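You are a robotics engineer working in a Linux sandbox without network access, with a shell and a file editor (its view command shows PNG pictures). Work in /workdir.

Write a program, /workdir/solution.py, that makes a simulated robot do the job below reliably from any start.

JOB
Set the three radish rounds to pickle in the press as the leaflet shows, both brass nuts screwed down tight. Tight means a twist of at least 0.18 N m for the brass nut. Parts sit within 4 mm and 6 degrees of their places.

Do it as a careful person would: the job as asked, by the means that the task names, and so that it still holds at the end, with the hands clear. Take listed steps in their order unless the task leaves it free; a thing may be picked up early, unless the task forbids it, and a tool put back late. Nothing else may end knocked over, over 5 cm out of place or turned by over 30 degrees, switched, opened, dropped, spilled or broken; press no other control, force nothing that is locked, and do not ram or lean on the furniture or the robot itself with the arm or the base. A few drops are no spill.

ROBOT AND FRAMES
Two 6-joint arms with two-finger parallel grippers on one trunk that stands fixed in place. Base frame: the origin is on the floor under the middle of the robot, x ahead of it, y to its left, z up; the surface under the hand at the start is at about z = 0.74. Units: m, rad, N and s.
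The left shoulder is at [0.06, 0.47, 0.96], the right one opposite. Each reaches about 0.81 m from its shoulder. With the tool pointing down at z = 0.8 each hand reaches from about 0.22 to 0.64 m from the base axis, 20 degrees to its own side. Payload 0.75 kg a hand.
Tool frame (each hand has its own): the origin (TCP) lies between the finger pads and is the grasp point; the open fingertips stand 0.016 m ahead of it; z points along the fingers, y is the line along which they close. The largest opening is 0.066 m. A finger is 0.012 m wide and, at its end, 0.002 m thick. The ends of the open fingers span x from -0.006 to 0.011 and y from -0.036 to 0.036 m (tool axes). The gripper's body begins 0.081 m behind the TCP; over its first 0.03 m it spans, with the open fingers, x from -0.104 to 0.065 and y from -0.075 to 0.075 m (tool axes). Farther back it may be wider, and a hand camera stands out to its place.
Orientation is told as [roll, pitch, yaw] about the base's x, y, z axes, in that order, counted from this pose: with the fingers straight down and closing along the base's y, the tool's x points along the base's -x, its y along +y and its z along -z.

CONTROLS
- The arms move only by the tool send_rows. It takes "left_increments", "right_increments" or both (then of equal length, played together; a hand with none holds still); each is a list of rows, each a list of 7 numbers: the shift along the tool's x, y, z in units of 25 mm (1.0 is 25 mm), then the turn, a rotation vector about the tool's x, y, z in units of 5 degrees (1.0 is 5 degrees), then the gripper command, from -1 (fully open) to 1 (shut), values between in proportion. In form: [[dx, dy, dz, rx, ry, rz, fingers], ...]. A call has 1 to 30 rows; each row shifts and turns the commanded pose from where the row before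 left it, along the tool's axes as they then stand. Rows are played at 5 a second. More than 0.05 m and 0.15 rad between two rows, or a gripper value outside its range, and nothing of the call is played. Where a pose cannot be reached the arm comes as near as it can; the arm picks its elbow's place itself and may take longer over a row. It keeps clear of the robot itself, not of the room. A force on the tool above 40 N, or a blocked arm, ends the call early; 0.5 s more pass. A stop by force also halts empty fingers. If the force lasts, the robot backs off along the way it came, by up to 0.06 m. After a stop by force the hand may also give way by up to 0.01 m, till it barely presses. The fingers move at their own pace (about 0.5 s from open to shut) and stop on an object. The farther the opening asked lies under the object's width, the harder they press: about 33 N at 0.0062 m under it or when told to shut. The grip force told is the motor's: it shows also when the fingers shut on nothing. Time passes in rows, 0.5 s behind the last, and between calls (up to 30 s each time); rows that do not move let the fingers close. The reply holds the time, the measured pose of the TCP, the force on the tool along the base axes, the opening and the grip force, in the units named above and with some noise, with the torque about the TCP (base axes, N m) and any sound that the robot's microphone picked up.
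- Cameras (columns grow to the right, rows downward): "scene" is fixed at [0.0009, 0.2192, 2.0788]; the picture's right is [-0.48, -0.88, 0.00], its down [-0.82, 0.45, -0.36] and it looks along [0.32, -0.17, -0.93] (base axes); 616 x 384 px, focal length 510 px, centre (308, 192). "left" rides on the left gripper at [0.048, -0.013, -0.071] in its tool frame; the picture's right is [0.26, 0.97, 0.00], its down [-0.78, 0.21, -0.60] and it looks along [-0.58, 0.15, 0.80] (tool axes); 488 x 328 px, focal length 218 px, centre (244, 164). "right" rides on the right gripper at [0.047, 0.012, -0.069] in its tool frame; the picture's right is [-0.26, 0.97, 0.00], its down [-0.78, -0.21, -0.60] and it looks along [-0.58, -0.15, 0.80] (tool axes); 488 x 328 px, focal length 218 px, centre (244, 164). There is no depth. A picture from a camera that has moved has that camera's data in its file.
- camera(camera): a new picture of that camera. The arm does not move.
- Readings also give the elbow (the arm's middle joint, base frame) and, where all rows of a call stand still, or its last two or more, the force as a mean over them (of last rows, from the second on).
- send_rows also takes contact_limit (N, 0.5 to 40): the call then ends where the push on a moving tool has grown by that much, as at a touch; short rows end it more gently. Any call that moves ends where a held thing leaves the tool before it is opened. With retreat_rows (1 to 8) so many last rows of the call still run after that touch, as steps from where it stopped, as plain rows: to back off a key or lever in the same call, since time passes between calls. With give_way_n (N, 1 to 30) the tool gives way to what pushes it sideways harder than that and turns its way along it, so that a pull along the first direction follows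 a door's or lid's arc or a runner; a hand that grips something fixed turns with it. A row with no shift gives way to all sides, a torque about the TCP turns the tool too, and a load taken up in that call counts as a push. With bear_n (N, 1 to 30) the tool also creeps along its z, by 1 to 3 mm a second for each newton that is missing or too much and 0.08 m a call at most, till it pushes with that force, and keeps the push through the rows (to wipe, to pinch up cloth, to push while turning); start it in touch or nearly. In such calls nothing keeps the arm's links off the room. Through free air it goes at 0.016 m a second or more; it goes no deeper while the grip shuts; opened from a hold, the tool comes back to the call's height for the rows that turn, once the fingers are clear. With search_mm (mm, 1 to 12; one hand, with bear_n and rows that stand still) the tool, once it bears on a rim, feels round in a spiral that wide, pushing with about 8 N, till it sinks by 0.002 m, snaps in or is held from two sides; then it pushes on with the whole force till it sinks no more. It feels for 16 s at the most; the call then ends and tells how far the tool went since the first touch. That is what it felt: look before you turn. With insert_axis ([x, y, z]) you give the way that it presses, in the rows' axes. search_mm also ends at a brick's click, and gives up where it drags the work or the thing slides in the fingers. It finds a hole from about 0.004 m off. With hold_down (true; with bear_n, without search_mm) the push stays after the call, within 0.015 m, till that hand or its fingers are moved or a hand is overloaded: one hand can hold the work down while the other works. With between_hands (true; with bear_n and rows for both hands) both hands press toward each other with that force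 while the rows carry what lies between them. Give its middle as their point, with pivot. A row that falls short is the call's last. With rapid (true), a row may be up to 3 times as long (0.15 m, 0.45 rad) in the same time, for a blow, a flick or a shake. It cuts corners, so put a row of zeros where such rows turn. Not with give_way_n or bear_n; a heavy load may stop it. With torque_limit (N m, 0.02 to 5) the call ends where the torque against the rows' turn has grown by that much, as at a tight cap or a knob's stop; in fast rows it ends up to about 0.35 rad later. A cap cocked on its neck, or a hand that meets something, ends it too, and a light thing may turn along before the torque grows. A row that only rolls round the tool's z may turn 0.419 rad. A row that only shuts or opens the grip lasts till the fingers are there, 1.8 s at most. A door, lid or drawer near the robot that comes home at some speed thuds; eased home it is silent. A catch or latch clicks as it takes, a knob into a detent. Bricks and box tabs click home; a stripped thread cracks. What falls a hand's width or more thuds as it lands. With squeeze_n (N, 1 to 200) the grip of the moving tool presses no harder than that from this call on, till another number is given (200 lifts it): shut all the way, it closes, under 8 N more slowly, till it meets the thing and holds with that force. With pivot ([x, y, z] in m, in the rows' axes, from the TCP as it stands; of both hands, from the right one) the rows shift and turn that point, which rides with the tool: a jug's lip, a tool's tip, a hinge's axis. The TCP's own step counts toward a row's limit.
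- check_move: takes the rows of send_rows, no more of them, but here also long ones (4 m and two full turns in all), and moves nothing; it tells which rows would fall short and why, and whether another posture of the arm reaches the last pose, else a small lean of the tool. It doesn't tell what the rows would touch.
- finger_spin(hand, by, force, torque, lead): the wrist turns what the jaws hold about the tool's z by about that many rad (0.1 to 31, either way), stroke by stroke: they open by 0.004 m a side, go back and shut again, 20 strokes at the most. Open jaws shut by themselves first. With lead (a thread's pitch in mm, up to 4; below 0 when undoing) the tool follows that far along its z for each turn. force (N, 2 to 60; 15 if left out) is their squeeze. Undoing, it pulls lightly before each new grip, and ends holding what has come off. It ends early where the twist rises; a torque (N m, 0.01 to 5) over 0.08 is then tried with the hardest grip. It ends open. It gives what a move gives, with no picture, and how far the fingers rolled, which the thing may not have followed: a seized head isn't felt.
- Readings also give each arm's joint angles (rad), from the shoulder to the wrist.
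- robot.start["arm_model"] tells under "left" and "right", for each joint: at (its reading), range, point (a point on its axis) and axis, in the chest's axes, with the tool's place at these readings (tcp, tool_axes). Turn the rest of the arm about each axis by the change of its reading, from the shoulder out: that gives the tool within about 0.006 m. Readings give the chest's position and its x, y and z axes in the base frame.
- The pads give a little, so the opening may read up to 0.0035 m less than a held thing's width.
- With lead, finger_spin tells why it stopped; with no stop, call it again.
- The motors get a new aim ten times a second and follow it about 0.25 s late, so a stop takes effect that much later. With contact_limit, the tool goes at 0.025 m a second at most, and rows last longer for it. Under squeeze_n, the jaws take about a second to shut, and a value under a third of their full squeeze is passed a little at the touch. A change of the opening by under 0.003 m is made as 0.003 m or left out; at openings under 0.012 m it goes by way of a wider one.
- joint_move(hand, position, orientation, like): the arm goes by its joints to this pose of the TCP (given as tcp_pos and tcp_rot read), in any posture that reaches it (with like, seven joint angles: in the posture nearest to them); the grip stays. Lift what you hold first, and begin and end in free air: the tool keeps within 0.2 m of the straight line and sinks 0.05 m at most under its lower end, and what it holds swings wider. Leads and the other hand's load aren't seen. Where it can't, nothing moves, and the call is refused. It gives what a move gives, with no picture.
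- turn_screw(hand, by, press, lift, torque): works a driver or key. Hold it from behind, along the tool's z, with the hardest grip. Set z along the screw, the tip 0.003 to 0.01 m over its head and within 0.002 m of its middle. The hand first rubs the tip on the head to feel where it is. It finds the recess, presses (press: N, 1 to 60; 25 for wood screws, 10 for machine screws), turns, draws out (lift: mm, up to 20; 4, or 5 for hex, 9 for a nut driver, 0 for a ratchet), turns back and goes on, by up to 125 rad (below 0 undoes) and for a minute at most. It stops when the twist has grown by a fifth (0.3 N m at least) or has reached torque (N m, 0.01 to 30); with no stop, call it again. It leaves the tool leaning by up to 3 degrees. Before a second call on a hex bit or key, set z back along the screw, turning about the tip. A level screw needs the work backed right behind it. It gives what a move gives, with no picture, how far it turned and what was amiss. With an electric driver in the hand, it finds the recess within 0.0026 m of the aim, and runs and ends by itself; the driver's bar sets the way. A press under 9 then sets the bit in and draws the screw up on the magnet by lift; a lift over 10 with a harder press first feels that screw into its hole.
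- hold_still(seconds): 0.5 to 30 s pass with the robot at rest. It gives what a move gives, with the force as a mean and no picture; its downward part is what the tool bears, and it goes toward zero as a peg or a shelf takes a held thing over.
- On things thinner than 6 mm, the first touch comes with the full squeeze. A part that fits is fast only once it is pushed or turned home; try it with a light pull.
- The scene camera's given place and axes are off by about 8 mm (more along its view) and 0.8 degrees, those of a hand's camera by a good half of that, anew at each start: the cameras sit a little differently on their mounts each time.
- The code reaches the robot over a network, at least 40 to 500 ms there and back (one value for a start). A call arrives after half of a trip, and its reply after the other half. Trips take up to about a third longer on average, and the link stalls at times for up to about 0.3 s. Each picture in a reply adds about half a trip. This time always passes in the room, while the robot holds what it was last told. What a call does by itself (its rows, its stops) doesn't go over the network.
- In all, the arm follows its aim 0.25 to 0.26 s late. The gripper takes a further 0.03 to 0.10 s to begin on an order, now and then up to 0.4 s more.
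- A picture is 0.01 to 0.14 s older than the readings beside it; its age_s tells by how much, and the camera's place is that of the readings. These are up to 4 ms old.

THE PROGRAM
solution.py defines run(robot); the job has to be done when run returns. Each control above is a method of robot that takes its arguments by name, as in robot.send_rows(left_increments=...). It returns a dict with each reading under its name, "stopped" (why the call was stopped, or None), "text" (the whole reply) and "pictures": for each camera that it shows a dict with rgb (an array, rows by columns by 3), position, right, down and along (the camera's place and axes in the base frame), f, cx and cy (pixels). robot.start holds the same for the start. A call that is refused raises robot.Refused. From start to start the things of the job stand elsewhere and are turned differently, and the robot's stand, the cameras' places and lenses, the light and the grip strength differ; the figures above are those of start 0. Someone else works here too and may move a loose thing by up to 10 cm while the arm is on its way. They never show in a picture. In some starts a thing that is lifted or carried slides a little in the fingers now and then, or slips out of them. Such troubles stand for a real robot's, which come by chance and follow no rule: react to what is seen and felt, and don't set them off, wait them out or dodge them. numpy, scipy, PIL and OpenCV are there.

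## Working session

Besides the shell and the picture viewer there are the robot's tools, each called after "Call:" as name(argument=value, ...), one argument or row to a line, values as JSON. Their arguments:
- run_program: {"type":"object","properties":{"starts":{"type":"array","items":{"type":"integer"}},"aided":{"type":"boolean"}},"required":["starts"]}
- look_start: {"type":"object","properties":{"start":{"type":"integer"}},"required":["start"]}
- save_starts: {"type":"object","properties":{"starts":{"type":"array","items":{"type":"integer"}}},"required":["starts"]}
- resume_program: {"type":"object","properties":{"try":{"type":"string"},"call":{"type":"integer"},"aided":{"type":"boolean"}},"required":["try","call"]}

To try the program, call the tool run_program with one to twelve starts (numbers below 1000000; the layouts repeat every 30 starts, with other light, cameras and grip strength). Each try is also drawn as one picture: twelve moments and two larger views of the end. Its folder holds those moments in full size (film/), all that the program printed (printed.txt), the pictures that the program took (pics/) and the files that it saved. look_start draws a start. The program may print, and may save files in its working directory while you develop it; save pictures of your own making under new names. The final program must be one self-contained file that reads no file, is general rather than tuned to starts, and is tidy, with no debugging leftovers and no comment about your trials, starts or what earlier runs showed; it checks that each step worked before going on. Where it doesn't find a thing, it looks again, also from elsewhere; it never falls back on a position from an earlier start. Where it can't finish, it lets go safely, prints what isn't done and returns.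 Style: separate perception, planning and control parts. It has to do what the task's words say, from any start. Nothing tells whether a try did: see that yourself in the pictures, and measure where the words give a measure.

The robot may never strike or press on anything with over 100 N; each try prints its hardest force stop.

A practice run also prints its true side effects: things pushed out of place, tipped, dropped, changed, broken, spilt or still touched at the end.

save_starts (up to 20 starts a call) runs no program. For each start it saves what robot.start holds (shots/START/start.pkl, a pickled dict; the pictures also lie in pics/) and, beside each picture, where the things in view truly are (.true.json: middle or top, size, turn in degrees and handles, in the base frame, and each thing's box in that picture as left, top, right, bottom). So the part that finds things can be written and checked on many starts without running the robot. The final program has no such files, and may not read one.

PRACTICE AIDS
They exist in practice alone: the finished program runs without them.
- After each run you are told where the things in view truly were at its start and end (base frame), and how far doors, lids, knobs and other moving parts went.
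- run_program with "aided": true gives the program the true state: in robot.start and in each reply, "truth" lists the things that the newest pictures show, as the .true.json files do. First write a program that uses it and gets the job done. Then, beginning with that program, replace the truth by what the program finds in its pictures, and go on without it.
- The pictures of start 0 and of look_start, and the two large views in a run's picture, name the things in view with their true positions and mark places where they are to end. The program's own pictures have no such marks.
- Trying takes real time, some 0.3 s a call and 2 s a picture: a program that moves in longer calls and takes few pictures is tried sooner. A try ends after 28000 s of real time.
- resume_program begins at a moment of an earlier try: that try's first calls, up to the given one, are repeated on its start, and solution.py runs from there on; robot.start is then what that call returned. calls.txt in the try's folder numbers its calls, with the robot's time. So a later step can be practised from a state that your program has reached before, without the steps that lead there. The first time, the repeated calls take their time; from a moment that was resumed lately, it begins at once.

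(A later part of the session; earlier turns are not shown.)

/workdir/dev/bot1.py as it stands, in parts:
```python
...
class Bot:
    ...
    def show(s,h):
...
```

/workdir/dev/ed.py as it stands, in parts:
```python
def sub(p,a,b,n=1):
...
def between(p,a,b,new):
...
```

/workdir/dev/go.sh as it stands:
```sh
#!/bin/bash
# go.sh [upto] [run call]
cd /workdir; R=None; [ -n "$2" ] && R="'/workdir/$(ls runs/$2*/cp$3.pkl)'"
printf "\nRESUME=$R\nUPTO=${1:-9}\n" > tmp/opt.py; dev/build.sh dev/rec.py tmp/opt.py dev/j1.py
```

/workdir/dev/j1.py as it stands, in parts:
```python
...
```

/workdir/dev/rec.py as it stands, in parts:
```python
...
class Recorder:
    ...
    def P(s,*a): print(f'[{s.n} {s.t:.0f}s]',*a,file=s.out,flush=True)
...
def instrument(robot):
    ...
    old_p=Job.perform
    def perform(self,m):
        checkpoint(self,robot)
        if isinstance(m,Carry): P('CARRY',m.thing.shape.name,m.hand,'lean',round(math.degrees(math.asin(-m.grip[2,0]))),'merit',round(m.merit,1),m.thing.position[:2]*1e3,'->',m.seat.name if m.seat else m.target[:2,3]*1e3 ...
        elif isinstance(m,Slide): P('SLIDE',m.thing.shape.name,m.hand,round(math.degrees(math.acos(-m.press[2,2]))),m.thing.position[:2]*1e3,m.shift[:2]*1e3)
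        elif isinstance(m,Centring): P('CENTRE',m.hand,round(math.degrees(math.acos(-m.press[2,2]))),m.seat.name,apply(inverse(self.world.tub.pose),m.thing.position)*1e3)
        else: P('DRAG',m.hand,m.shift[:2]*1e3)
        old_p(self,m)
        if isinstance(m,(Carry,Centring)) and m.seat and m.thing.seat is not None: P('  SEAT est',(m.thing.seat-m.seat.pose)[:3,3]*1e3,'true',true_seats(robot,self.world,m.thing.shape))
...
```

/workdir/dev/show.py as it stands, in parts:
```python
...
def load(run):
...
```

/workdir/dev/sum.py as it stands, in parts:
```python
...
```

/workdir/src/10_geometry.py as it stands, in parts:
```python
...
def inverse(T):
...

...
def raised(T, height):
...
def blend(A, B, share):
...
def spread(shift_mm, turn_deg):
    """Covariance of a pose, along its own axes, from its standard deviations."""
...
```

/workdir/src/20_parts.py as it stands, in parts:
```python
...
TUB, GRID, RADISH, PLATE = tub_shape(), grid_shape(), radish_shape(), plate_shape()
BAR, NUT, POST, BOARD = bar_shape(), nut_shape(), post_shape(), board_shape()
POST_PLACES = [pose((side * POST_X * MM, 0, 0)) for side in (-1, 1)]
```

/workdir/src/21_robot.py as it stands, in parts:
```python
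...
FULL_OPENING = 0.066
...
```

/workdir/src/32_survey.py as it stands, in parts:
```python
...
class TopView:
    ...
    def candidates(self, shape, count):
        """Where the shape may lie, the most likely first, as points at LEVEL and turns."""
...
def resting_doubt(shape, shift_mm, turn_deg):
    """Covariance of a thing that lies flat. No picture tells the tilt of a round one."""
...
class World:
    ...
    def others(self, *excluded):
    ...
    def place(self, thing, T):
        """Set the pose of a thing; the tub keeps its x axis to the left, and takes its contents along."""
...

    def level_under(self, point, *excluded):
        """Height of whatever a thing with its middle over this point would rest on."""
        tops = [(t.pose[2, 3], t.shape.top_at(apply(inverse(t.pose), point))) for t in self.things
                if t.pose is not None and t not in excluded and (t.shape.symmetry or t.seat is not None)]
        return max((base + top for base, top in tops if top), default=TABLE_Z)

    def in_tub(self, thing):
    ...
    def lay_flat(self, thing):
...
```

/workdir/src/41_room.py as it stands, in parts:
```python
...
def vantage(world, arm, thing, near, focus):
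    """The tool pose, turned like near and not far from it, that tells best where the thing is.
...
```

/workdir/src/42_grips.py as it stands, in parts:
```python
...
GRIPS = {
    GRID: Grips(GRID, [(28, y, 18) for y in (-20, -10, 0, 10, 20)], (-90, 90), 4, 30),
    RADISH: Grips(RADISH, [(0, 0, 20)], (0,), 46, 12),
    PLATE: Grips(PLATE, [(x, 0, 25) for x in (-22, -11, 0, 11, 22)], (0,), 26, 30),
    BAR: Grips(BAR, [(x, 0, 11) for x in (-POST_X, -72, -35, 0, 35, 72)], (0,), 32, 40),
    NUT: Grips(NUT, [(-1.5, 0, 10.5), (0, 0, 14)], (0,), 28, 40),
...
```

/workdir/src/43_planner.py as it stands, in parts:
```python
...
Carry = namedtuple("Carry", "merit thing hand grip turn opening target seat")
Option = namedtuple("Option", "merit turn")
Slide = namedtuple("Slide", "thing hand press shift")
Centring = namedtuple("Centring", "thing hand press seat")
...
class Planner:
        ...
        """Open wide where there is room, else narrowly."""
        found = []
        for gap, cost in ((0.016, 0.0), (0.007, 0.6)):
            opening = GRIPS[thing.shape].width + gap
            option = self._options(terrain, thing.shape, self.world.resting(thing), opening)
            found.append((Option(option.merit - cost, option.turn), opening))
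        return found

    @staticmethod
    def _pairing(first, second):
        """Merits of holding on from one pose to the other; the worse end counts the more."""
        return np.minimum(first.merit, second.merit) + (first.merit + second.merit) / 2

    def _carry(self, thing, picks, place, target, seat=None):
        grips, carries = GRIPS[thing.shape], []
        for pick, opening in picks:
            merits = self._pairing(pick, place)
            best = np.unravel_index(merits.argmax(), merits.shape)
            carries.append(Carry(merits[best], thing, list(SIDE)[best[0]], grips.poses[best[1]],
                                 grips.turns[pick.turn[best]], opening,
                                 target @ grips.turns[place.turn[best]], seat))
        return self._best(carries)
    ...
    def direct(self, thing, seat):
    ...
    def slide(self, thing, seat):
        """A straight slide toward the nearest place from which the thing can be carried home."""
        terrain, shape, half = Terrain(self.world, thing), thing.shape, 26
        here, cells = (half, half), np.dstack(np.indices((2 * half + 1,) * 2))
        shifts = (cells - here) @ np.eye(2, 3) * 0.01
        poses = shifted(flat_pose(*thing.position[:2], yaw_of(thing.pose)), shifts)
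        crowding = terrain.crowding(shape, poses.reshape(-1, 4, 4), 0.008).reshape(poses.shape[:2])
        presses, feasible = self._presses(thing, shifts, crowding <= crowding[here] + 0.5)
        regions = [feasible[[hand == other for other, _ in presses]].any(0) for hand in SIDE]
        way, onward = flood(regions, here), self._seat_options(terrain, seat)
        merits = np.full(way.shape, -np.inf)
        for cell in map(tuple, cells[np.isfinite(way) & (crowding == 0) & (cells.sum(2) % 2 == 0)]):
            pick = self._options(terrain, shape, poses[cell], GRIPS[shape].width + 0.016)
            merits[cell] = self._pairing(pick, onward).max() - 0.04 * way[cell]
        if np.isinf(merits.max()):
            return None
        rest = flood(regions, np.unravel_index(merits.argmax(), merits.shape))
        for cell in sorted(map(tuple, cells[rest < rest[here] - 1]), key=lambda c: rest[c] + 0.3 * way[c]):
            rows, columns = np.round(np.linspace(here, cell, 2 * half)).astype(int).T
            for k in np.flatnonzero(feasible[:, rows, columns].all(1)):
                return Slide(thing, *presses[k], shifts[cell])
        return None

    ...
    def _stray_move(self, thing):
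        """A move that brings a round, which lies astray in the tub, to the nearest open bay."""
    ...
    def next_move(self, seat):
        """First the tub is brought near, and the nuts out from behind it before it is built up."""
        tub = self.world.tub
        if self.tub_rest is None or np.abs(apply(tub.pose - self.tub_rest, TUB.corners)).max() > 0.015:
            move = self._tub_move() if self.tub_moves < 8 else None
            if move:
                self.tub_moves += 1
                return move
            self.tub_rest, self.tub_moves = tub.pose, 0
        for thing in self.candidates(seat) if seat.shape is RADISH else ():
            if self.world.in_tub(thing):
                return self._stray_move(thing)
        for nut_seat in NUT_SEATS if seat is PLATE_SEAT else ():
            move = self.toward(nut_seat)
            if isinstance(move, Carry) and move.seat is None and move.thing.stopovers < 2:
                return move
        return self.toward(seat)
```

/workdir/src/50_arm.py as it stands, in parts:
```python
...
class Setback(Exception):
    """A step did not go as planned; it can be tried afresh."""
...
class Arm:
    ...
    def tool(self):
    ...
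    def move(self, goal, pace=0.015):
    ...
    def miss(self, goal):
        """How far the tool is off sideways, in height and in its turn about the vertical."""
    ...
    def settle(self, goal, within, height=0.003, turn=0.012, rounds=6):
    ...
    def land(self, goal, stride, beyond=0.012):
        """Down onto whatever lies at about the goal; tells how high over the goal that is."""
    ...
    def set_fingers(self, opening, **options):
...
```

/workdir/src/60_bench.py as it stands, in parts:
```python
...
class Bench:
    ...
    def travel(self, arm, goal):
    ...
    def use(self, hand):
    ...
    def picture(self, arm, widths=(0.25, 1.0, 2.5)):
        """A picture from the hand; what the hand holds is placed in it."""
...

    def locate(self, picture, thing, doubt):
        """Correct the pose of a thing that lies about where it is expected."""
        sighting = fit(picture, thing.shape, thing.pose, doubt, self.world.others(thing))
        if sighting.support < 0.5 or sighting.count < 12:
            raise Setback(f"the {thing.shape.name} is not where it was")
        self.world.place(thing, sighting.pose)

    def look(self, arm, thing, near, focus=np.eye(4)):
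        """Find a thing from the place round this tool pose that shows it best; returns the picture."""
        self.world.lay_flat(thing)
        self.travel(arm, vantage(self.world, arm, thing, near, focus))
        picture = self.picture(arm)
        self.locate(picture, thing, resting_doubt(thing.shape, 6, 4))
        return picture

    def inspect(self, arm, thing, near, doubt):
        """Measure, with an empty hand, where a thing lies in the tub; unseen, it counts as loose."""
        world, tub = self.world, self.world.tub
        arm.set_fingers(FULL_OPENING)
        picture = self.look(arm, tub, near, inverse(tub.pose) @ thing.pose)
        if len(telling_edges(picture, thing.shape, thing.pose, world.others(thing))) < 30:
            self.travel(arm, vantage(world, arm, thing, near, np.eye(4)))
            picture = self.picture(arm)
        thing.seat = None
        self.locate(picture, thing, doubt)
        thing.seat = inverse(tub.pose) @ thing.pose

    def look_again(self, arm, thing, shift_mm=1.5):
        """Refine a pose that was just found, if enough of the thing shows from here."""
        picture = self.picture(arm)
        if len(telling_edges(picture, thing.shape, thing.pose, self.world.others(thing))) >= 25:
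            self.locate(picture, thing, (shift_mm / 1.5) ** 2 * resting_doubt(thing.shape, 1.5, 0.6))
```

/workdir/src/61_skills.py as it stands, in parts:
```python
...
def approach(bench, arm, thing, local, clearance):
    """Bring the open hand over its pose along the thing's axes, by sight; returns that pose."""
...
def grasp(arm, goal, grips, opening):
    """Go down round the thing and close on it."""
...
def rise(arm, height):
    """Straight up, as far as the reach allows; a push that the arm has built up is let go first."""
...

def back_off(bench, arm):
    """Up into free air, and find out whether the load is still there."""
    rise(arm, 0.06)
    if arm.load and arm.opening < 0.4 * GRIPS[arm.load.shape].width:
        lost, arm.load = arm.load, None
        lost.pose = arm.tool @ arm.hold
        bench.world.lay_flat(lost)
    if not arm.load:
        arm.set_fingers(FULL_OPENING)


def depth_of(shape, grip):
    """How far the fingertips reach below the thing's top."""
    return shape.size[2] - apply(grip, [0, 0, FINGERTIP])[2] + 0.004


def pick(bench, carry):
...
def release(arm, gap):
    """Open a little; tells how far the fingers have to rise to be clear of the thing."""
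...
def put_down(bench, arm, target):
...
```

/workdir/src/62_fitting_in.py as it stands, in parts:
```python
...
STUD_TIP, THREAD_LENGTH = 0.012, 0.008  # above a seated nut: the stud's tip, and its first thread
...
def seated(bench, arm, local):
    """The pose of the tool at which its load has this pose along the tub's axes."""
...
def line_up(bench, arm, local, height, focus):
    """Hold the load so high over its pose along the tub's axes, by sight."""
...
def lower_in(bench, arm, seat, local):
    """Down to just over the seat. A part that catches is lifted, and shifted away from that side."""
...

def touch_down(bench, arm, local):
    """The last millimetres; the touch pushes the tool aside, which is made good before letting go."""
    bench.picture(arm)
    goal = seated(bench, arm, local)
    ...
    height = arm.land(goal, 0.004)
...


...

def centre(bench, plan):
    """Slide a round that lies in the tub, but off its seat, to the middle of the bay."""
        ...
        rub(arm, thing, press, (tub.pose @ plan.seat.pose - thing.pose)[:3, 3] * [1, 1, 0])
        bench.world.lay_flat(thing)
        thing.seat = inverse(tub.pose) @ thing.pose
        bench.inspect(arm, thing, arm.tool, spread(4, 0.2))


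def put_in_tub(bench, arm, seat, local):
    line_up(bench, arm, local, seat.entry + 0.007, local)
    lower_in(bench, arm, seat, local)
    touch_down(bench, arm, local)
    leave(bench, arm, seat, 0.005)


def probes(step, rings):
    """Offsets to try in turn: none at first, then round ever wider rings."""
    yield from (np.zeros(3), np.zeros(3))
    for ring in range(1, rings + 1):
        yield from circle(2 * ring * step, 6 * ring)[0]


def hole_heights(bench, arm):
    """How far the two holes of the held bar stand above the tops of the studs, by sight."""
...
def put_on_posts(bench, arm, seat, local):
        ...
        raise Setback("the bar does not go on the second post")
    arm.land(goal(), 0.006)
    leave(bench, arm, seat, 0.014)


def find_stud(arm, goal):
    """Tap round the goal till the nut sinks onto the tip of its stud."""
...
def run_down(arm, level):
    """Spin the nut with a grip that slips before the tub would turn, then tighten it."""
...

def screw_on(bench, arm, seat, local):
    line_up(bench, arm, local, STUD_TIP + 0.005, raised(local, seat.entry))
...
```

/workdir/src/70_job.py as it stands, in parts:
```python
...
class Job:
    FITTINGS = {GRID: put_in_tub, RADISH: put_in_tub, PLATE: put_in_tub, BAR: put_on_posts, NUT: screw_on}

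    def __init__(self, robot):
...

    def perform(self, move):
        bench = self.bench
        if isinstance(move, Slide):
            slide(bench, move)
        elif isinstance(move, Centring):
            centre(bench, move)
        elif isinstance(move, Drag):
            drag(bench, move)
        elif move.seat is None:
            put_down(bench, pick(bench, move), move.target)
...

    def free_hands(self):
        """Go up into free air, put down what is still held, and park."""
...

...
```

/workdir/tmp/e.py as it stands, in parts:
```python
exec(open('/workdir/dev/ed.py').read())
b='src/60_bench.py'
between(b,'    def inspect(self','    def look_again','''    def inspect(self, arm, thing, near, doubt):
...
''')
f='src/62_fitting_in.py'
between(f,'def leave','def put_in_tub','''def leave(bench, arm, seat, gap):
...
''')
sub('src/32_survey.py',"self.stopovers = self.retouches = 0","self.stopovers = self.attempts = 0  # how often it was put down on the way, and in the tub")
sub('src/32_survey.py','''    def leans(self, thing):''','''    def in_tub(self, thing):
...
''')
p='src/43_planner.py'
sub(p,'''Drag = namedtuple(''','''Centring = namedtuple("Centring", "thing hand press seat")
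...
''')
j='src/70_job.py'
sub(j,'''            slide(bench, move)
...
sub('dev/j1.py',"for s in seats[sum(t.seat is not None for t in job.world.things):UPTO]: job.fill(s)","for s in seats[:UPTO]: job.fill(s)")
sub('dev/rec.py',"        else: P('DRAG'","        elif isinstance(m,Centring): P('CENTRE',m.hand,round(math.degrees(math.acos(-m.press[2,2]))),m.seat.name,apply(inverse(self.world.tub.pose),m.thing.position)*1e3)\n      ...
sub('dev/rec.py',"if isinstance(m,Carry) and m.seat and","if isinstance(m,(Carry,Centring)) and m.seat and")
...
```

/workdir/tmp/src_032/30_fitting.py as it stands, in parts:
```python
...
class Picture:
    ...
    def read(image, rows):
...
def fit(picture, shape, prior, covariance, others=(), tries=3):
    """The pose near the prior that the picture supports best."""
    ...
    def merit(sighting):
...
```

```bash
cd /workdir && rm -rf tmp/src_035 && cp -r src tmp/src_035 && cat > tmp/e1.py <<'EOF'
exec(open('/workdir/dev/ed.py').read())
# planner
sub('src/43_planner.py','''            merits[cell] = self._pairing(pick, onward).max() - 0.04 * way[cell]
''','''            merits[cell] = max(self._pairing(pick, onward).max(), 2 * pick.merit.max() - 2.5) - 0.04 * way[cell]
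''')
sub('src/43_planner.py','"""A straight slide toward the nearest place from which the thing can be carried home."""',
 '"""A straight slide toward the nearest place at which the thing can be picked up, best for good."""')
sub('src/43_planner.py','''Option = namedtuple("Option", "merit turn")
''','''Tightening = namedtuple("Tightening", Carry._fields)
Option = namedtuple("Option", "merit turn")
''')
sub('src/43_planner.py','''        for thing in self.candidates(seat) if seat.shape is RADISH else ():
            if self.world.in_tub(thing):
                return self._stray_move(thing)
''','''        for thing in self.candidates(seat):
            if seat.shape is RADISH and self.world.in_tub(thing):
                return self._stray_move(thing)
            if seat.shape is NUT and np.linalg.norm((tub.pose @ seat.pose - thing.pose)[:2, 3]) < 0.012:
                carry = self.direct(thing, seat)
                return carry and Tightening(*carry)
''')
# bench
between('src/60_bench.py','    def locate(self','    def look(self','''    def locate(self, picture, thing, doubt, trust=0, least=12):
        """Correct the pose of a thing that lies about where it is expected.

        The pose that it has counts for as much as trust edge points; least of them have to show.
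        """
        sighting = fit(picture, thing.shape, thing.pose, doubt, self.world.others(thing))
        if sighting.support < 0.5 or sighting.count < least:
            raise Setback(f"the {thing.shape.name} is not where it was")
        self.world.place(thing, blend(sighting.pose, thing.pose, trust / (1 + trust + sighting.count)))

''')
sub('src/60_bench.py','''        self.locate(picture, thing, resting_doubt(thing.shape, 6, 4))
        return picture
''','''        self.locate(picture, thing, resting_doubt(thing.shape, 6, 4), self.trust(arm))
        return picture
''')
sub('src/60_bench.py','''        self.world.lay_flat(thing)
        self.travel(arm, vantage(self.world, arm, thing, near, focus))
''','''        if not self.trust(arm):
            self.world.lay_flat(thing)
        self.travel(arm, vantage(self.world, arm, thing, near, focus))
''')
sub('src/60_bench.py','''            self.locate(picture, thing, (shift_mm / 1.5) ** 2 * resting_doubt(thing.shape, 1.5, 0.6))
''','''            doubt = (shift_mm / 1.5) ** 2 * resting_doubt(thing.shape, 1.5, 0.6)
            self.locate(picture, thing, doubt, self.trust(arm), least=0)
''')
sub('src/60_bench.py','''    def look(self, arm''','''    @staticmethod
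    def trust(arm):
        """A broad load hides most of the tub, so what the empty hand saw of it keeps its weight."""
        return 100 if arm.load and arm.load.shape in BROAD else 0

    def look(self, arm''')
sub('src/20_parts.py','''POST_PLACES =''','''BROAD = (GRID, PLATE)
POST_PLACES =''')
# skills
between('src/61_skills.py','def back_off','def depth_of','''def back_off(bench, arm):
    """Up into free air; a load that has slipped out or is caught is left behind."""
    if arm.load:
        with contextlib.suppress(Setback):
            rise(arm, 0.06)
            if arm.opening > 0.4 * GRIPS[arm.load.shape].width:
                return
        lost, arm.load = arm.load, None
        lost.pose = arm.tool @ arm.hold
        bench.world.lay_flat(lost)
    arm.set_fingers(arm.opening + 0.006)
    rise(arm, 0.06)
    arm.set_fingers(FULL_OPENING)


''')
# fitting in
between('src/62_fitting_in.py','def touch_down','def centre','''def touch_down(arm, goal):
    """The last millimetres; the touch pushes the tool aside, which is made good before letting go."""
    arm.settle(raised(goal, arm.miss(goal)[1]), 0.001, 0.01, rounds=3)
    height = arm.land(goal, 0.004)
    if not -0.011 < height < 0.006:
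        raise Setback(f"the {arm.load.shape.name} does not come to rest at the right height")
    arm.settle(raised(goal, height + 0.001), 0.0012, 0.003, rounds=4)


def leave(bench, arm, seat, gap):
    """Let go of the load in its seat."""
    thing = arm.load
    depth = release(arm, gap)
    bench.world.put(thing, seat.pose)
    rise(arm, depth + seat.entry + 0.01)


''')
between('src/62_fitting_in.py','def put_in_tub','def probes','''def put_in_tub(bench, arm, seat, local):
    """The walls guide a broad part, but a round lies free in its bay and is measured there."""
    thing = arm.load
    line_up(bench, arm, local, seat.entry + 0.007, local)
    lower_in(bench, arm, seat, local)
    if thing.shape is RADISH:
        bench.picture(arm)
    touch_down(arm, seated(bench, arm, local))
    leave(bench, arm, seat, 0.005)
    if thing.shape is RADISH:
        thing.attempts += 1
        bench.inspect(arm, thing, arm.tool, spread(np.array([2, 2, 0.2]), 0.05))


''')
sub('src/62_fitting_in.py','''        bench.world.lay_flat(thing)
        thing.seat = inverse(tub.pose) @ thing.pose
        bench.inspect(arm, thing, arm.tool, spread(4, 0.2))
''','''        bench.world.lay_flat(thing)
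        bench.world.put(thing, inverse(tub.pose) @ thing.pose)
        bench.inspect(arm, thing, arm.tool, spread(np.array([4, 4, 0.2]), 0.05))
''')
sub('src/62_fitting_in.py','''    arm.land(goal(), 0.006)
    leave(bench, arm, seat, 0.014)
''','''    arm.land(goal(), 0.006)
    leave(bench, arm, seat, 0.014)
''')
between('src/62_fitting_in.py','def screw_on',None,'''def tighten(bench, arm, seat, level):
    """A nut that may have taken the thread is never pulled up, whatever goes wrong."""
    try:
        run_down(arm, level)
    except Setback:
        release(arm, 0.012)
        raise
    leave(bench, arm, seat, 0.012)


def screw_on(bench, arm, seat, local):
    line_up(bench, arm, local, STUD_TIP + 0.005, raised(local, seat.entry))
    find_stud(arm, seated(bench, arm, local))
    tighten(bench, arm, seat, arm.tool[2, 3] - THREAD_LENGTH + 0.002)


def screw_further(bench, plan):
    """Go on with a nut that was left on its stud."""
    arm, tub = bench.use(plan.hand), bench.world.tub
    local = raised(inverse(tub.pose) @ plan.target @ plan.grip, 0.002)
    goal = approach(bench, arm, tub, local, depth_of(NUT, plan.grip) + STUD_TIP + 0.008)
    grasp(arm, goal, GRIPS[NUT], plan.opening)
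    arm.load, arm.hold = plan.thing, inverse(plan.grip)
    tighten(bench, arm, plan.seat, goal[2, 3])
''')
sub('src/32_survey.py','''    def level_under(''','''    def put(self, thing, seat):
        """Note that a thing has this pose along the tub's axes."""
        thing.seat, thing.pose = seat, self.tub.pose @ seat

    def level_under(''')
sub('src/60_bench.py','''        thing.seat = inverse(tub.pose) @ thing.pose

    def look_again''','''        world.put(thing, inverse(tub.pose) @ thing.pose)

    def look_again''')
between('src/70_job.py','    def perform','    def free_hands','''    def perform(self, move):
        if type(move) in self.SKILLS:
            self.SKILLS[type(move)](self.bench, move)
        elif move.seat is None:
            put_down(self.bench, pick(self.bench, move), move.target)
        else:
            install(self.bench, move)

''')
sub('src/70_job.py','''    FITTINGS = {GRID: put_in_tub, RADISH: put_in_tub, PLATE: put_in_tub, BAR: put_on_posts, NUT: screw_on}
''','''    SKILLS = {Slide: slide, Centring: centre, Drag: drag, Tightening: screw_further}
''')
open('/workdir/src/62_fitting_in.py','a').write('''

def install(bench, carry):
    """Pick a part up and put it in its seat."""
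    tub, seat = bench.world.tub, carry.seat
    local = inverse(tub.pose) @ carry.target
    if seat.shape in BROAD:
        arm = bench.use(carry.hand)
        arm.set_fingers(FULL_OPENING)
        bench.look(arm, tub, raised(carry.target @ carry.grip, seat.entry), local)
    fitting = {BAR: put_on_posts, NUT: screw_on}.get(seat.shape, put_in_tub)
    fitting(bench, pick(bench, carry), seat, local)
''')
sub('dev/rec.py',"        elif isinstance(m,Slide):","        elif isinstance(m,Tightening): P('TIGHTEN',m.hand)\n        elif isinstance(m,Slide):")
EOF
python tmp/e1.py && grep -n "attempts" src/* && cat src/40_poses.py src/21_robot.py | head -170
```

```text
src/32_survey.py:123:        self.stopovers = self.attempts = 0  # how often it was put down on the way, and in the tub
src/42_grips.py:64:    return (np.linalg.norm(gap[:2]) < min(0.0025 + 0.0005 * thing.attempts, 0.0045)
src/62_fitting_in.py:69:        thing.attempts += 1
src/62_fitting_in.py:88:        thing.attempts += 1


# ======================================================================================
# Planning: poses that a hand can reach
# ======================================================================================

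def bearing(hand, point):
    """Direction of a point as seen from the shoulder."""
    return math.atan2(*(point[:2] - SHOULDER[hand][:2])[::-1])


def tool_turn(facing, lean=0.0, toward=None):
    """The camera looks along facing; the fingers lean from the vertical toward a direction."""
    toward = facing if toward is None else toward
    return rot_exp(lean * heading(toward - math.pi / 2)) @ rot_z(facing) @ POINTING_DOWN


def stand_gap(model, joints):
    """How far the hand keeps from the robot's stand at these true joint angles."""
    middles = apply_all(forward(model.hand, joints - model.offsets), HAND_BALLS[:, :3])
    return (np.maximum(middles[..., 0] - STAND_FRONT, middles[..., 2] - STAND_TOP) - HAND_BALLS[:, 3]).min(-1)


def reach_slack(model, T):
    """How far the arm is from its limits at one pose or a stack of poses (rad)."""
    joints = joints_for(model.hand, T)
    q1, q2, q3, q4, q5, q6 = np.moveaxis(joints - model.offsets, -1, 0)
    return np.min([1.16 - q2, (q3 - 0.56) / 2, 2.6 - q3, 2.0 - np.abs(q1), 1.9 - np.abs(q4),
                   (q5 - 0.15) / 2, 2.12 - q5, 2.85 - np.abs(q6), 4 * stand_gap(model, joints)], axis=0)


def within_reach(model, T):
    """T, drawn back toward the shoulder as far as the elbow needs."""
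    while (joints_for(model.hand, T) - model.offsets)[2] < 0.62:
        T = shifted(T, -0.003 * heading(bearing(model.hand, wrist_of(T))))
    return T


def park_pose(hand):
    position = np.array([0.27, -0.60 * SIDE[hand], 1.05])
    return pose(position, tool_turn(0.0))


def view_pose(hand, point, swing, lean, distance):
    """A tool pose whose camera sees the point beside the fingertips."""
    outward = bearing(hand, point)
    R = tool_turn(outward + SIDE[hand] * swing, lean, outward)
    sight = unit([-0.3, -0.1 * SIDE[hand], 1.0])
    return pose(point - R @ (CAMERA_MOUNT[hand][:3, 3] + distance * sight), R)


def easing(length):
    """Shares of a way that is so many rows long, with the last rows slowing down."""
    left = np.r_[np.arange(math.ceil(length - 0.6) - 1, -1, -1) + 0.6, 0.15]
    return np.r_[1 - left[left < length] / max(length, 1e-6), 1.0]


def straight_path(hand, start, goal, pace):
    step = difference(start, goal)
    length = max(np.linalg.norm(step[:3]) / pace, np.linalg.norm(step[3:]) / (4 * pace))
    return [joints_for(hand, blend(start, goal, share)) for share in easing(length)]


def joint_path(start, goal, pace):
    length = max(np.linalg.norm((goal - start)[:3]) * 0.5 / pace,
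                 np.linalg.norm((goal - start)[3:]) / (3.5 * pace))
    return [start + share * (goal - start) for share in easing(length)]


# ======================================================================================
# Models: the arms, the grippers and their cameras
# ======================================================================================

SIDE = {"left": -1.0, "right": 1.0}
SHOULDER = {hand: np.array([0.06, -0.47 * side, 0.96]) for hand, side in SIDE.items()}
UPPER_ARM, ELBOW_SET, FOREARM, HAND_LENGTH = 0.3, 0.06, 0.3, 0.2
POINTING_DOWN = np.diag([-1.0, 1.0, -1.0])
FULL_OPENING = 0.066
FINGERTIP = 0.016


def camera_mount(position_mm, right, along):
    right, along = unit(right), unit(along)
    down = unit(np.cross(along, right))
    return pose(np.array(position_mm) * MM, np.c_[np.cross(down, along), down, along])


CAMERA_MOUNT = {
    "left": camera_mount((48.0, -12.8, -71.6), (0.256, 0.967, 0), (-0.577, 0.153, 0.803)),
    "right": camera_mount((48.0, 12.8, -71.6), (-0.256, 0.967, 0), (-0.577, -0.153, 0.803)),
}

# Two convex hulls that cover a finger; y counts outward from its pad.
FINGER_HULLS = [
    np.array([[8, 1.5, 19.4], [-3.2, 1.5, 19.4], [26, 1.5, -55], [26, 23, -55],
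              [-16, 1.5, -55], [-16, 23, -55]]) * MM,
    np.array([[-3, 4, -15], [-2, 22, -26], [25, 2, -46], [27, 25, -46], [29, 2, -51],
              [29, 21, -70], [-29, 8, -53], [-30, 26, -66]]) * MM,
]
# The robot keeps the hand, taken as these balls (middle and radius), off its own stand.
HAND_BALLS = np.array([[0, 31, -9, 30], [0, -31, -9, 30], [0, 34, -65, 48], [0, -34, -65, 48],
                       [-84, 0, -123, 43], [55, 0, -87, 19]]) * MM
STAND_FRONT, STAND_TOP = 0.177, 0.833


def forward(hand, q):
    """Pose of the tool at the six joint angles, or at a stack of them."""
    s, q = SIDE[hand], np.moveaxis(q, -1, 0)
    R = rot_z(s * q[0]) @ rot_y(q[1])
    position = SHOULDER[hand] + R @ [ELBOW_SET, 0.0, UPPER_ARM]
    R = R @ rot_y(q[2])
    position = position + FOREARM * R[..., 2]
    R = R @ rot_z(s * q[3]) @ rot_y(q[4]) @ rot_z(s * q[5])
    return pose(position + HAND_LENGTH * R[..., 2], R)


def wrist_of(T):
    return T[..., :3, 3] - HAND_LENGTH * T[..., :3, 2]


def joints_for(hand, T):
    """Joint angles for one pose or a stack of poses; beyond reach the arm is straight."""
    x, y, z = np.moveaxis(wrist_of(T) - SHOULDER[hand], -1, 0)
    upper, offset = math.hypot(UPPER_ARM, ELBOW_SET), math.atan2(ELBOW_SET, UPPER_ARM)
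    cosine = (x * x + y * y + z * z - upper ** 2 - FOREARM ** 2) / (2 * upper * FOREARM)
    bend = np.arccos(np.clip(cosine, -1, 1))
    q1 = np.arctan2(y, x)
    q2 = (np.arctan2(np.hypot(x, y), z) - offset
          - np.arctan2(FOREARM * np.sin(bend), upper + FOREARM * np.cos(bend)))
    q3 = bend + offset
    c1, s1, c2, s2 = np.cos(q1), np.sin(q1), np.cos(q2 + q3), np.sin(q2 + q3)
    M = matrices([[c1 * c2, s1 * c2, -s2], [-s1, c1, 0 * c1], [c1 * s2, s1 * s2, c2]]) @ T[..., :3, :3]
    q4 = np.arctan2(M[..., 1, 2], M[..., 0, 2])
    q5 = np.arccos(np.clip(M[..., 2, 2], -1, 1))
    q6 = np.arctan2(M[..., 2, 1], -M[..., 2, 0])
    s = SIDE[hand]
    return np.stack([s * q1, q2, q3, s * q4, q5, s * q6], axis=-1)


def read_pose(reply, hand):
    turn = Rotation.from_euler("xyz", reply[hand + "_tcp_rot"]).as_matrix()
    return pose(reply[hand + "_tcp_pos"], turn @ POINTING_DOWN)


def finger_shape(opening):
    """Three edges of each finger that stand against the background, in the tool frame."""
    shape = Shape("fingers", 0)
    run = np.linspace(3, 32, 14)[:, None]
    for side in (-1, 1):
        pad = side * (opening / MM / 2 + 1.57)
        front, back = np.array([7.83, pad - side * 0.75, 19.4]), np.array([-3.18, pad, 19.4])
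        for points, way, outward in (
                (front + run * [0.243, side * 0.299, -1], (0.243, side * 0.299, -1), (1, side, 0.3)),
                (back + run * [-0.172, 0, -1], (-0.172, 0, -1), (-1, -side, 0.3)),
                (back + np.linspace(2, 9, 6)[:, None] * [1, 0, 0], (1, 0, 0), (0, -side, 1))):
            shape.line(points, unit(way), -UP, unit(outward), "dark", MARK)
    return shape.finish()
```

```bash
cd /workdir && ls runs | tail -8; ls runs/035_start0 runs/035_start5 | head -80 | tr '\n' ' '; cat dev/p1.py | head -40; dev/go.sh 9
```

```text
032_start2
032_start3
033_start0
034_start2
035_start0
035_start3
035_start5
035_start8
runs/035_start0: calls.txt cp109.pkl cp150.pkl cp176.pkl cp25.pkl cp46.pkl cp68.pkl dev.txt film film.png log.pkl pics printed.txt solution.py  runs/035_start5: calls.txt cp118.pkl cp160.pkl cp201.pkl cp24.pkl cp242.pkl cp244.pkl cp270.pkl cp291.pkl cp31.pkl cp310.pkl cp329.pkl cp370.pkl cp406.pkl cp442.pkl cp476.pkl cp504.pkl cp542.pkl cp57.pkl cp76.pkl dev.txt film film.png log.pkl pics printed.txt solution.py exec(open('/workdir/dev/lib.py').read())
from lay import layout
def true_world(s):
    W=World(); R=TopView.RASTER; c=np.zeros(R.shape,np.uint8); pts=R.points(0)
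    for t in layout(s):
        T=flat_pose(*t['centre'][:2],math.radians(t['yaw']),t['centre'][2]-t['size'][2]/2)
        if t['name'] in SH:
            th=next((x for x in W.things if x.shape is SH[t['name']] and x.pose is None),None)
            if th: th.pose=T; T[2,3]=TABLE_Z+(0.006 if T[2,3]>.7445 else 0.003 if T[2,3]>.7415 else 0)
        else: cv2.fillConvexPoly(c,R.hull(apply(T,np.array([[1,1,0],[1,-1,0],[-1,1,0],[-1,-1,0]])*(np.array(t['size'])/2+.006))),1)
    c[(pts[...,0]>.715)&(np.abs(pts[...,1]+.02)<.19)]=1
    d=cv2.distanceTransform(c,cv2.DIST_L2,3)*R.cell
    W.clutter=c*(TABLE_Z+.06+np.where(pts[...,0]>.7,1.4,.3)*d); W.bare=(c==0)&(pts[...,0]>.25); return W
def lean_of(G): return round(math.degrees(math.asin(G[2,0]*-1)))
def play(s,seed=0,shake=False):
    W=true_world(s); rng=np.random.default_rng(seed+s); M={h:ArmModel(h) for h in SIDE}
    for m in M.values(): m.errors[:6]=rng.normal(size=6)*np.radians([1,.8,1,3,2,3])
    P=Planner(W,M); out=[]; t0=time.time(); W.tub.pose[2,3]=TABLE_Z; W.place(W.tub,W.tub.pose)
    def do(m):
        if isinstance(m,Carry):
            out.append(f"{m.thing.shape.name[:3]}{'' if m.seat else '>'}{m.hand[0].upper()}{lean_of(m.grip)}({m.merit:.1f})"); m.thing.pose=m.target
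            if m.seat: m.thing.seat=inverse(W.tub.pose)@m.target
            else: m.thing.stopovers+=1
        elif isinstance(m,Slide): out.append(f"slide-{m.thing.shape.name[:3]}{m.hand[0].upper()}{round(math.degrees(math.acos(-m.press[2,2])))}{(m.shift[:2]*100).round().astype(int)}"); m.thing.pose=shifted(m.thing.pose,m.shift)
        else:
            out.append(f"drag{m.hand[0].upper()}{lean_of(m.grip)}{(m.shift[:2]*1e3).round().astype(int)}"); a=(W.tub.pose@m.post)[:3,3]+m.shift; b=(W.tub.pose@inverse(m.post))[:3,3]; u=unit(a-b)*np.sign(m.post[0,3])
            W.place(W.tub,flat_pose(*(a-u*m.post[0,3])[:2],math.atan2(u[1],u[0])))
    for st in [GRID_SEAT,*RADISH_SEATS,PLATE_SEAT,BAR_SEAT,*NUT_SEATS]:
        for k in range(14):
            ths=P.candidates(st)
            if shake and k==0:
                t=ths[0]; te=Terrain(W,t); c=shifted(flat_pose(*t.position[:2],yaw_of(t.pose)),np.c_[rng.uniform(-.07,.07,(200,2)),np.zeros(200)]); c=c[(te.crowding(t.shape,c,.005)==0)&(c[:,0,3]<.68)]
                if len(c): t.pose=c[0]
            m=P.next_move(st)
            if m is None: out.append('FAIL:'+st.name); t=ths[0]; t.seat=st.pose; t.pose=W.tub.pose@st.pose; break
            do(m)
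            if getattr(m,'seat',None): break
        else: out.append('LOOP')
    print(s,*out,f'{time.time()-t0:.0f}s',flush=True)
if __name__=='__main__':
2467 solution.py
```

Call:
run_program(
  starts=[0,5,1],
  aided=true,
)

```text
start 0: the program ran to its end; ended at 1172 s after 657 calls; force stops 0; side effects: none; picture: runs/036_start0/film.png
truly, at the start (base frame, m): radish round middle [0.368, -0.152, 0.754], turned -136.0 degrees; radish round middle [0.664, -0.078, 0.751], turned -64.0 degrees; radish round middle [0.314, 0.171, 0.751], turned -64.0 degrees; press tub middle [0.498, -0.011, 0.799], turned -92.0 degrees; drain grid middle [0.463, 0.268, 0.751], turned 3.0 degrees; pressing plate middle [0.641, 0.107, 0.76], turned -81.0 degrees; cross bar middle [0.584, -0.209, 0.748], turned -6.0 degrees; brass nut middle [0.333, -0.301, 0.749], turned -102.0 degrees; brass nut middle [0.388, -0.231, 0.749], turned 59.0 degrees; small cutting board middle [0.372, -0.03, 0.743], turned -90.0 degrees; noodle chute middle [0.497, 0.348, 0.764], turned 180.0 degrees; noodle chute middle [0.497, 0.418, 0.764], turned 180.0 degrees; thumb nut middle [0.437, -0.53, 0.75], turned -90.0 degrees
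truly, at the end (base frame, m): press tub middle [0.489, -0.007, 0.799], turned -98.0 degrees; drain grid middle [0.489, -0.008, 0.774], turned 82.0 degrees; pressing plate middle [0.489, -0.008, 0.809], turned -98.0 degrees; cross bar middle [0.49, -0.006, 0.838], turned 82.0 degrees; brass nut middle [0.475, -0.114, 0.855], turned 96.0 degrees; brass nut middle [0.503, 0.1, 0.858], turned -22.0 degrees; short post middle [0.367, 0.562, 0.771], turned -90.0 degrees; short post middle [0.412, 0.562, 0.771], turned -90.0 degrees; medium post middle [0.457, 0.562, 0.791], turned -90.0 degrees; thumb nut middle [0.437, -0.61, 0.75], turned -90.0 degrees; thumb nut middle [0.437, -0.53, 0.75], turned -90.0 degrees; medium post middle [0.502, 0.562, 0.791], turned -90.0 degrees; tall post middle [0.547, 0.562, 0.811], turned -90.0 degrees; post rack middle [0.502, 0.562, 0.751], turned -90.0 degrees; noodle chute middle [0.497, 0.488, 0.764], turned 180.0 degrees; tall post middle [0.592, 0.562, 0.811], turned -90.0 degrees
Starting the step afresh: the nut is not between the fingers.
Starting the step afresh: the nut is not where it was.
Starting the step afresh: no way is seen to get nut 2 screwed tight.
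Starting the step afresh: no way is seen to get nut 2 screwed tight.
Starting the step afresh: no way is seen to get nut 2 screwed tight.

start 5: the program ran to its end; ended at 1209 s after 661 calls; force stops 0; side effects: none; picture: runs/036_start5/film.png
truly, at the start (base frame, m): radish round middle [0.355, 0.197, 0.757], turned 19.0 degrees; radish round middle [0.642, 0.372, 0.751], turned 52.0 degrees; radish round middle [0.314, -0.039, 0.751], turned 77.0 degrees; press tub middle [0.488, 0.121, 0.799], turned -87.0 degrees; drain grid middle [0.439, 0.331, 0.751], turned 170.0 degrees; pressing plate middle [0.636, 0.047, 0.76], turned -113.0 degrees; cross bar middle [0.609, -0.167, 0.748], turned -132.0 degrees; brass nut middle [0.466, -0.102, 0.749], turned 164.0 degrees; brass nut middle [0.368, -0.103, 0.749], turned 94.0 degrees; small cutting board middle [0.348, 0.16, 0.743], turned -92.0 degrees; thumb nut middle [0.437, -0.38, 0.75], turned -90.0 degrees; noodle chute middle [0.497, 0.498, 0.764], turned 180.0 degrees; thumb nut middle [0.437, -0.46, 0.75], turned -90.0 degrees; fan guard middle [0.607, -0.395, 0.774], turned -90.0 degrees
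truly, at the end (base frame, m): press tub middle [0.476, 0.009, 0.799], turned -89.0 degrees; drain grid middle [0.477, 0.007, 0.774], turned 91.0 degrees; pressing plate middle [0.478, 0.007, 0.809], turned -89.0 degrees; cross bar middle [0.477, 0.009, 0.838], turned -89.0 degrees; brass nut middle [0.478, -0.099, 0.855], turned 147.0 degrees; brass nut middle [0.475, 0.117, 0.855], turned -50.0 degrees; short post middle [0.367, 0.712, 0.771], turned -90.0 degrees; short post middle [0.412, 0.712, 0.771], turned -90.0 degrees; medium post middle [0.457, 0.712, 0.791], turned -90.0 degrees; medium post middle [0.502, 0.712, 0.791], turned -90.0 degrees; noodle chute middle [0.497, 0.568, 0.764], turned 180.0 degrees; thumb nut middle [0.437, -0.46, 0.75], turned -90.0 degrees; noodle chute middle [0.497, 0.638, 0.764], turned 180.0 degrees; noodle chute middle [0.497, 0.498, 0.764], turned 180.0 degrees; tall post middle [0.547, 0.712, 0.811], turned -90.0 degrees; post rack middle [0.502, 0.712, 0.751], turned -90.0 degrees
Starting the step afresh: no way is seen to get the bar on the posts.

start 1: the program ran to its end; ended at 804 s after 438 calls; force stops 0; side effects: none; picture: runs/036_start1/film.png
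truly, at the start (base frame, m): radish round middle [0.34, 0.193, 0.751], turned 149.0 degrees; radish round middle [0.315, -0.268, 0.751], turned 99.0 degrees; radish round middle [0.438, -0.247, 0.751], turned -158.0 degrees; press tub middle [0.51, -0.022, 0.799], turned -91.0 degrees; drain grid middle [0.491, 0.197, 0.751], turned 19.0 degrees; pressing plate middle [0.657, 0.029, 0.76], turned -92.0 degrees; cross bar middle [0.673, -0.221, 0.748], turned -91.0 degrees; brass nut middle [0.299, -0.071, 0.749], turned -82.0 degrees; brass nut middle [0.512, -0.216, 0.749], turned 154.0 degrees; small cutting board middle [0.372, -0.03, 0.743], turned -90.0 degrees; noodle chute middle [0.497, 0.348, 0.764], turned 180.0 degrees; thumb nut middle [0.437, -0.53, 0.75], turned -90.0 degrees; noodle chute middle [0.497, 0.418, 0.764], turned 180.0 degrees
truly, at the end (base frame, m): press tub middle [0.465, 0.002, 0.799], turned -90.0 degrees; drain grid middle [0.467, 0.003, 0.774], turned 90.0 degrees; pressing plate middle [0.466, 0.001, 0.809], turned -89.0 degrees; cross bar middle [0.465, 0.003, 0.838], turned -90.0 degrees; brass nut middle [0.282, -0.053, 0.749], turned -82.0 degrees; brass nut middle [0.512, -0.216, 0.749], turned 154.0 degrees; medium post middle [0.457, 0.562, 0.791], turned -90.0 degrees; thumb nut middle [0.437, -0.61, 0.75], turned -90.0 degrees; thumb nut middle [0.437, -0.53, 0.75], turned -90.0 degrees; medium post middle [0.502, 0.562, 0.791], turned -90.0 degrees; tall post middle [0.547, 0.562, 0.811], turned -90.0 degrees; post rack middle [0.502, 0.562, 0.751], turned -90.0 degrees; noodle chute middle [0.497, 0.488, 0.764], turned 180.0 degrees; tall post middle [0.592, 0.562, 0.811], turned -90.0 degrees; noodle chute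 middle [0.497, 0.418, 0.764], turned 180.0 degrees; riser pipe middle [0.637, 0.562, 0.833], turned -90.0 degrees
Starting the step afresh: no way is seen to get nut 1 screwed tight.
Starting the step afresh: no way is seen to get nut 1 screwed tight.
Starting the step afresh: no way is seen to get nut 1 screwed tight.
Starting the step afresh: no way is seen to get nut 1 screwed tight.
Starting the step afresh: no way is seen to get nut 1 screwed tight.
```

```bash
cd /workdir && python dev/sum.py 036; grep -n "CARRY nut" runs/036_start0/dev.txt; awk '/CARRY nut/{c++} c>=2' runs/036_start0/dev.txt | cut -c1-260 | tail -60
```

```text
036_start0 surveyed [] [8, -1, 8, 12, 6, 6, 5, 7, 4, 4] 25:drag 46:drag 68:gri 118:rad 156:rad> 184:rad 224:slide-rad 243:slide-rad 262:rad> 288:rad 331:nut> 357:slide-pla 377:pla 422:bar 456:nut M0.1 M0.37 552:nut M0.06 
  **640 the nut is not between the fingers** 647:slide-nut 
  **649 the nut is not where it was** 
  **654 no way is seen to get nut 2 screwed tight** 
  **655 no way is seen to get nut 2 screwed tight** 
  **656 no way is seen to get nut 2 screwed tight** 
  **657 no way is seen to get nut 2 screwed tight** 
  !Traceback (most recent call last): 
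  !  File "solution.py", line 2342, in fill 
  !    raise Setback(f"no way is seen to get {seat.name}") 
  !<run_path>.Setback: no way is seen to get nut 2 screwed tight 
  !During handling of the above exception, another exception occurred: 
  !Traceback (most recent call last): 
  !  File "solution.py", line 2464, in run 
  !    for s in seats[:UPTO]: job.fill(s) 
  !                           ~~~~~~~~^^^ 
  !  File "solution.py", line 2345, in fill 
  !    self.recover(why) 
  !    ~~~~~~~~~~~~^^^^^ 
  !  File "solution.py", line 2414, in recover 
  !    def recover(self,why): P('SETBACK',why); robot.setbacks=getattr(robot,'_r') and robot.__dict__.get('setbacks',0)+1; assert robot.setbacks<=MAX_SETBACKS; old 
  !                                                                                                                               ^^^^^^^^^^^^^^^^^^^^^^^^^^^^ 
  !AssertionError
036_start1 surveyed [] [4, -1, 3, 6, 6, 3, 6, 6, 7, 4] 25:drag 44:drag 69:gri 111:rad 150:rad 191:rad> 218:rad 263:nut> 291:slide-pla 312:pla 348:slide-bar 368:bar> 394:bar 
  **427 no way is seen to get nut 1 screwed tight** 
  **434 no way is seen to get nut 1 screwed tight** 
  **435 no way is seen to get nut 1 screwed tight** 
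  **436 no way is seen to get nut 1 screwed tight** 
  **437 no way is seen to get nut 1 screwed tight** 
  **438 no way is seen to get nut 1 screwed tight** 
  !Traceback (most recent call last): 
  !  File "solution.py", line 2342, in fill 
  !    raise Setback(f"no way is seen to get {seat.name}") 
  !<run_path>.Setback: no way is seen to get nut 1 screwed tight 
  !During handling of the above exception, another exception occurred: 
  !Traceback (most recent call last): 
  !  File "solution.py", line 2464, in run 
  !    for s in seats[:UPTO]: job.fill(s) 
  !                           ~~~~~~~~^^^ 
  !  File "solution.py", line 2345, in fill 
  !    self.recover(why) 
  !    ~~~~~~~~~~~~^^^^^ 
  !  File "solution.py", line 2414, in recover 
  !    def recover(self,why): P('SETBACK',why); robot.setbacks=getattr(robot,'_r') and robot.__dict__.get('setbacks',0)+1; assert robot.setbacks<=MAX_SETBACKS; old 
  !                                                                                                                               ^^^^^^^^^^^^^^^^^^^^^^^^^^^^ 
  !AssertionError
036_start5 surveyed [] [8, -1, 10, 5, 6, 9, 10, 7, 6, 6] 24:nut> 48:drag 68:gri 121:rad 163:rad 207:rad 251:nut> 277:slide-pla 296:slide-pla 316:slide-pla 334:pla 369:nut> 
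  **396 no way is seen to get the bar on the posts** 401:bar> 427:bar 460:nut M0.08 M0.33 569:nut M0.34 
  END 1209s  gri -2. -1. 22.5 0 rad pla -2. -2. 49. 0 bar -0. -1. 90. 0 nut -108. -0.1 107.2 0 108. -0.9 107.2 0 
201:[331 563s] CARRY nut right lean 0 merit 3.6 [ 391.6 -228.9] -> [285. -55.]
288:[456 770s] CARRY nut right lean 0 merit 4.6 [ 336.5 -298.8] -> nut 1 screwed tight
366:[552 954s] CARRY nut left lean 0 merit 4.5 [286.  -52.6] -> nut 2 screwed tight
[597 1034s]    fingers 0 -> 26.3 33.2
[598 1035s]    roll 0.03 moved [ 0. -0. -0.] q6 -2.33 lag 0.017 F [-5.4, 4.7, -0.6] M 0.03 open 26.3 |  [] | true [(array([   1., -108.,  106.]), 103.0, 0), (array([  0., 108., 112.]), -23.0, 0), -90.0, ([0.83, 0.846], 0)]
[599 1036s]    roll 0.03 moved [ 0.2  0.1 -0.1] q6 -2.31 lag 0.015 F [1.5, -1.2, 3.6] M 0.06 open 26.3 |  [] | true [(array([   1., -108.,  106.]), 103.0, 0), (array([  0., 108., 112.]), -25.0, 0), -90.0, ([0.83, 0.846], 0)]
[600 1037s]    roll 0.03 moved [-0.   0.   0.1] q6 -2.28 lag 0.016 F [-1.1, 0.9, 0.0] M 0.08 open 26.3 |  [] | true [(array([   1., -108.,  106.]), 103.0, 0), (array([  0., 108., 112.]), -26.0, 0), -90.0, ([0.83, 0.846], 0)]
[601 1038s]    roll 0.03 moved [ 0. -0.  0.] q6 -2.26 lag 0.015 F [-3.0, 2.4, 0.1] M 0.02 open 26.3 |  [] | true [(array([   1., -108.,  106.]), 103.0, 0), (array([  0., 108., 112.]), -27.0, 0), -90.0, ([0.83, 0.846], 0)]
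[602 1038s]    roll 0.03 moved [ 0.  -0.1 -0. ] q6 -2.24 lag 0.022 F [-5.5, 4.4, -0.1] M 0.05 open 26.3 |  [] | true [(array([   1., -108.,  106.]), 103.0, 0), (array([  0., 108., 112.]), -29.0, 0), -90.0, ([0.83, 0.846], 0)]
[603 1039s]    roll 0.03 moved [ 0.2  0.  -0.1] q6 -2.21 lag 0.015 F [0.1, 1.0, 1.1] M 0.06 open 26.3 |  [] | true [(array([   1., -108.,  106.]), 103.0, 0), (array([  0., 108., 112.]), -30.0, 0), -90.0, ([0.83, 0.846], 0)]
[604 1040s]    roll 0.03 moved [ 0. -0. -0.] q6 -2.19 lag 0.019 F [-3.4, 3.8, -0.4] M 0.07 open 26.3 |  [] | true [(array([   1., -108.,  106.]), 103.0, 0), (array([  0., 108., 112.]), -32.0, 0), -90.0, ([0.83, 0.846], 0)]
[605 1041s]    roll 0.03 moved [ 0.2  0.3 -0.2] q6 -2.15 lag 0.01 F [0.7, 0.2, 2.3] M 0.04 open 26.3 |  [] | true [(array([   1., -108.,  106.]), 103.0, 0), (array([  0., 108., 112.]), -33.0, 0), -90.0, ([0.83, 0.846], 0)]
[606 1042s]    roll 0.03 moved [-0.   0.1 -0. ] q6 -2.13 lag 0.016 F [1.7, -1.1, 3.8] M 0.07 open 26.3 |  [] | true [(array([   1., -108.,  106.]), 103.0, 0), (array([  0., 108., 112.]), -35.0, 0), -90.0, ([0.83, 0.846], 0)]
[607 1043s]    roll 0.03 moved [-0.1 -0.1  0.1] q6 -2.11 lag 0.017 F [-4.2, 2.5, 0.1] M 0.05 open 26.3 |  [] | true [(array([   1., -108.,  106.]), 103.0, 0), (array([  0., 108., 112.]), -36.0, 0), -90.0, ([0.83, 0.846], 0)]
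[608 1044s]    roll 0.03 moved [ 0.1 -0.  -0. ] q6 -2.08 lag 0.014 F [-5.8, 6.1, -1.0] M 0.07 open 26.3 |  [] | true [(array([   1., -108.,  106.]), 103.0, 0), (array([  0., 108., 112.]), -37.0, 0), -90.0, ([0.83, 0.846], 0)]
[609 1044s]    roll 0.03 moved [ 0.1 -0.  -0.1] q6 -2.06 lag 0.014 F [0.6, 0.1, -0.4] M 0.03 open 26.3 |  [] | true [(array([   1., -108.,  106.]), 103.0, 0), (array([  0., 108., 112.]), -39.0, 0), -90.0, ([0.83, 0.846], 0)]
[610 1045s]    roll 0.03 moved [-0.  0.  0.] q6 -2.03 lag 0.018 F [-0.8, 0.5, 0.3] M 0.05 open 26.3 |  [] | true [(array([   1., -108.,  106.]), 103.0, 0), (array([  0., 108., 112.]), -40.0, 0), -90.0, ([0.83, 0.846], 0)]
[611 1046s]    roll 0.03 moved [ 0.1 -0.   0. ] q6 -2.01 lag 0.015 F [-1.2, 1.1, -1.3] M 0.06 open 26.3 |  [] | true [(array([   1., -108.,  106.]), 103.0, 0), (array([  0., 108., 112.]), -42.0, 0), -90.0, ([0.83, 0.846], 0)]
[611 1046s] wrung 0.06
[612 1047s]    fingers 40 -> 40.3 0.1
[614 1049s]    settle l 1 [0.8 0.3 6.2]  
[615 1050s]    fingers 0 -> 27.7 12.6
[617 1059s]    fingers 40 -> 40.0 0.1
[622 1066s]    settle l 4 [0.6 1.6 1.1]  
[623 1068s]    fingers 0 -> 27.7 12.9
[625 1077s]    fingers 40 -> 39.6 0.2
[626 1080s]    settle l 0 [ 1.2  1.3 -0. ]  
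[627 1082s]    fingers 0 -> 27.7 12.6
[629 1092s]    fingers 40 -> 39.6 0.0
[630 1095s]    settle l 0 [ 0.8 -0.6 -0. ]  
[631 1096s]    fingers 0 -> 27.7 12.8
[633 1105s]    fingers 40 -> 39.6 0.1
[638 1113s]    settle l 4 [ 26.  -1. -44.]  
[639 1115s]    fingers 0 -> 0.0 24.9
[640 1116s]    fingers 40 -> 39.6 0.1
[640 1116s] SETBACK the nut is not between the fingers
[641 1117s]    fingers 46 -> 45.0 0.0
[647 1129s] SLIDE nut left 0 [477.5  96.3] [-70.  30.]
[649 1158s]    fit nut 0.15/6 [-6.6  5.3  0.1] [-0.  -0.   0.1] err [-30.8 -10.4 -93.1] yaw 0.0 tilt 0.0/0
[649 1158s] SETBACK the nut is not where it was
[654 1169s] SETBACK no way is seen to get nut 2 screwed tight
[655 1169s] SETBACK no way is seen to get nut 2 screwed tight
[656 1169s] SETBACK no way is seen to get nut 2 screwed tight
[657 1169s] SETBACK no way is seen to get nut 2 screwed tight
[657 1169s] Traceback (most recent call last):
  File "solution.py", line 2342, in fill
    raise Setback(f"no way is seen to get {seat.name}")
<run_path>.Setback: no way is seen to get nut 2 screwed tight

During handling of the above exception, another exception occurred:

Traceback (most recent call last):
  File "solution.py", line 2464, in run
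    for s in seats[:UPTO]: job.fill(s)
                           ~~~~~~~~^^^
  File "solution.py", line 2345, in fill
    self.recover(why)
    ~~~~~~~~~~~~^^^^^
  File "solution.py", line 2414, in recover
    def recover(self,why): P('SETBACK',why); robot.setbacks=getattr(robot,'_r') and robot.__dict__.get('setbacks',0)+1; assert robot.setbacks<=MAX_SETBACKS; old_r(self,why)
                                                                                                                               ^^^^^^^^^^^^^^^^^^^^^^^^^^^^
AssertionError
```

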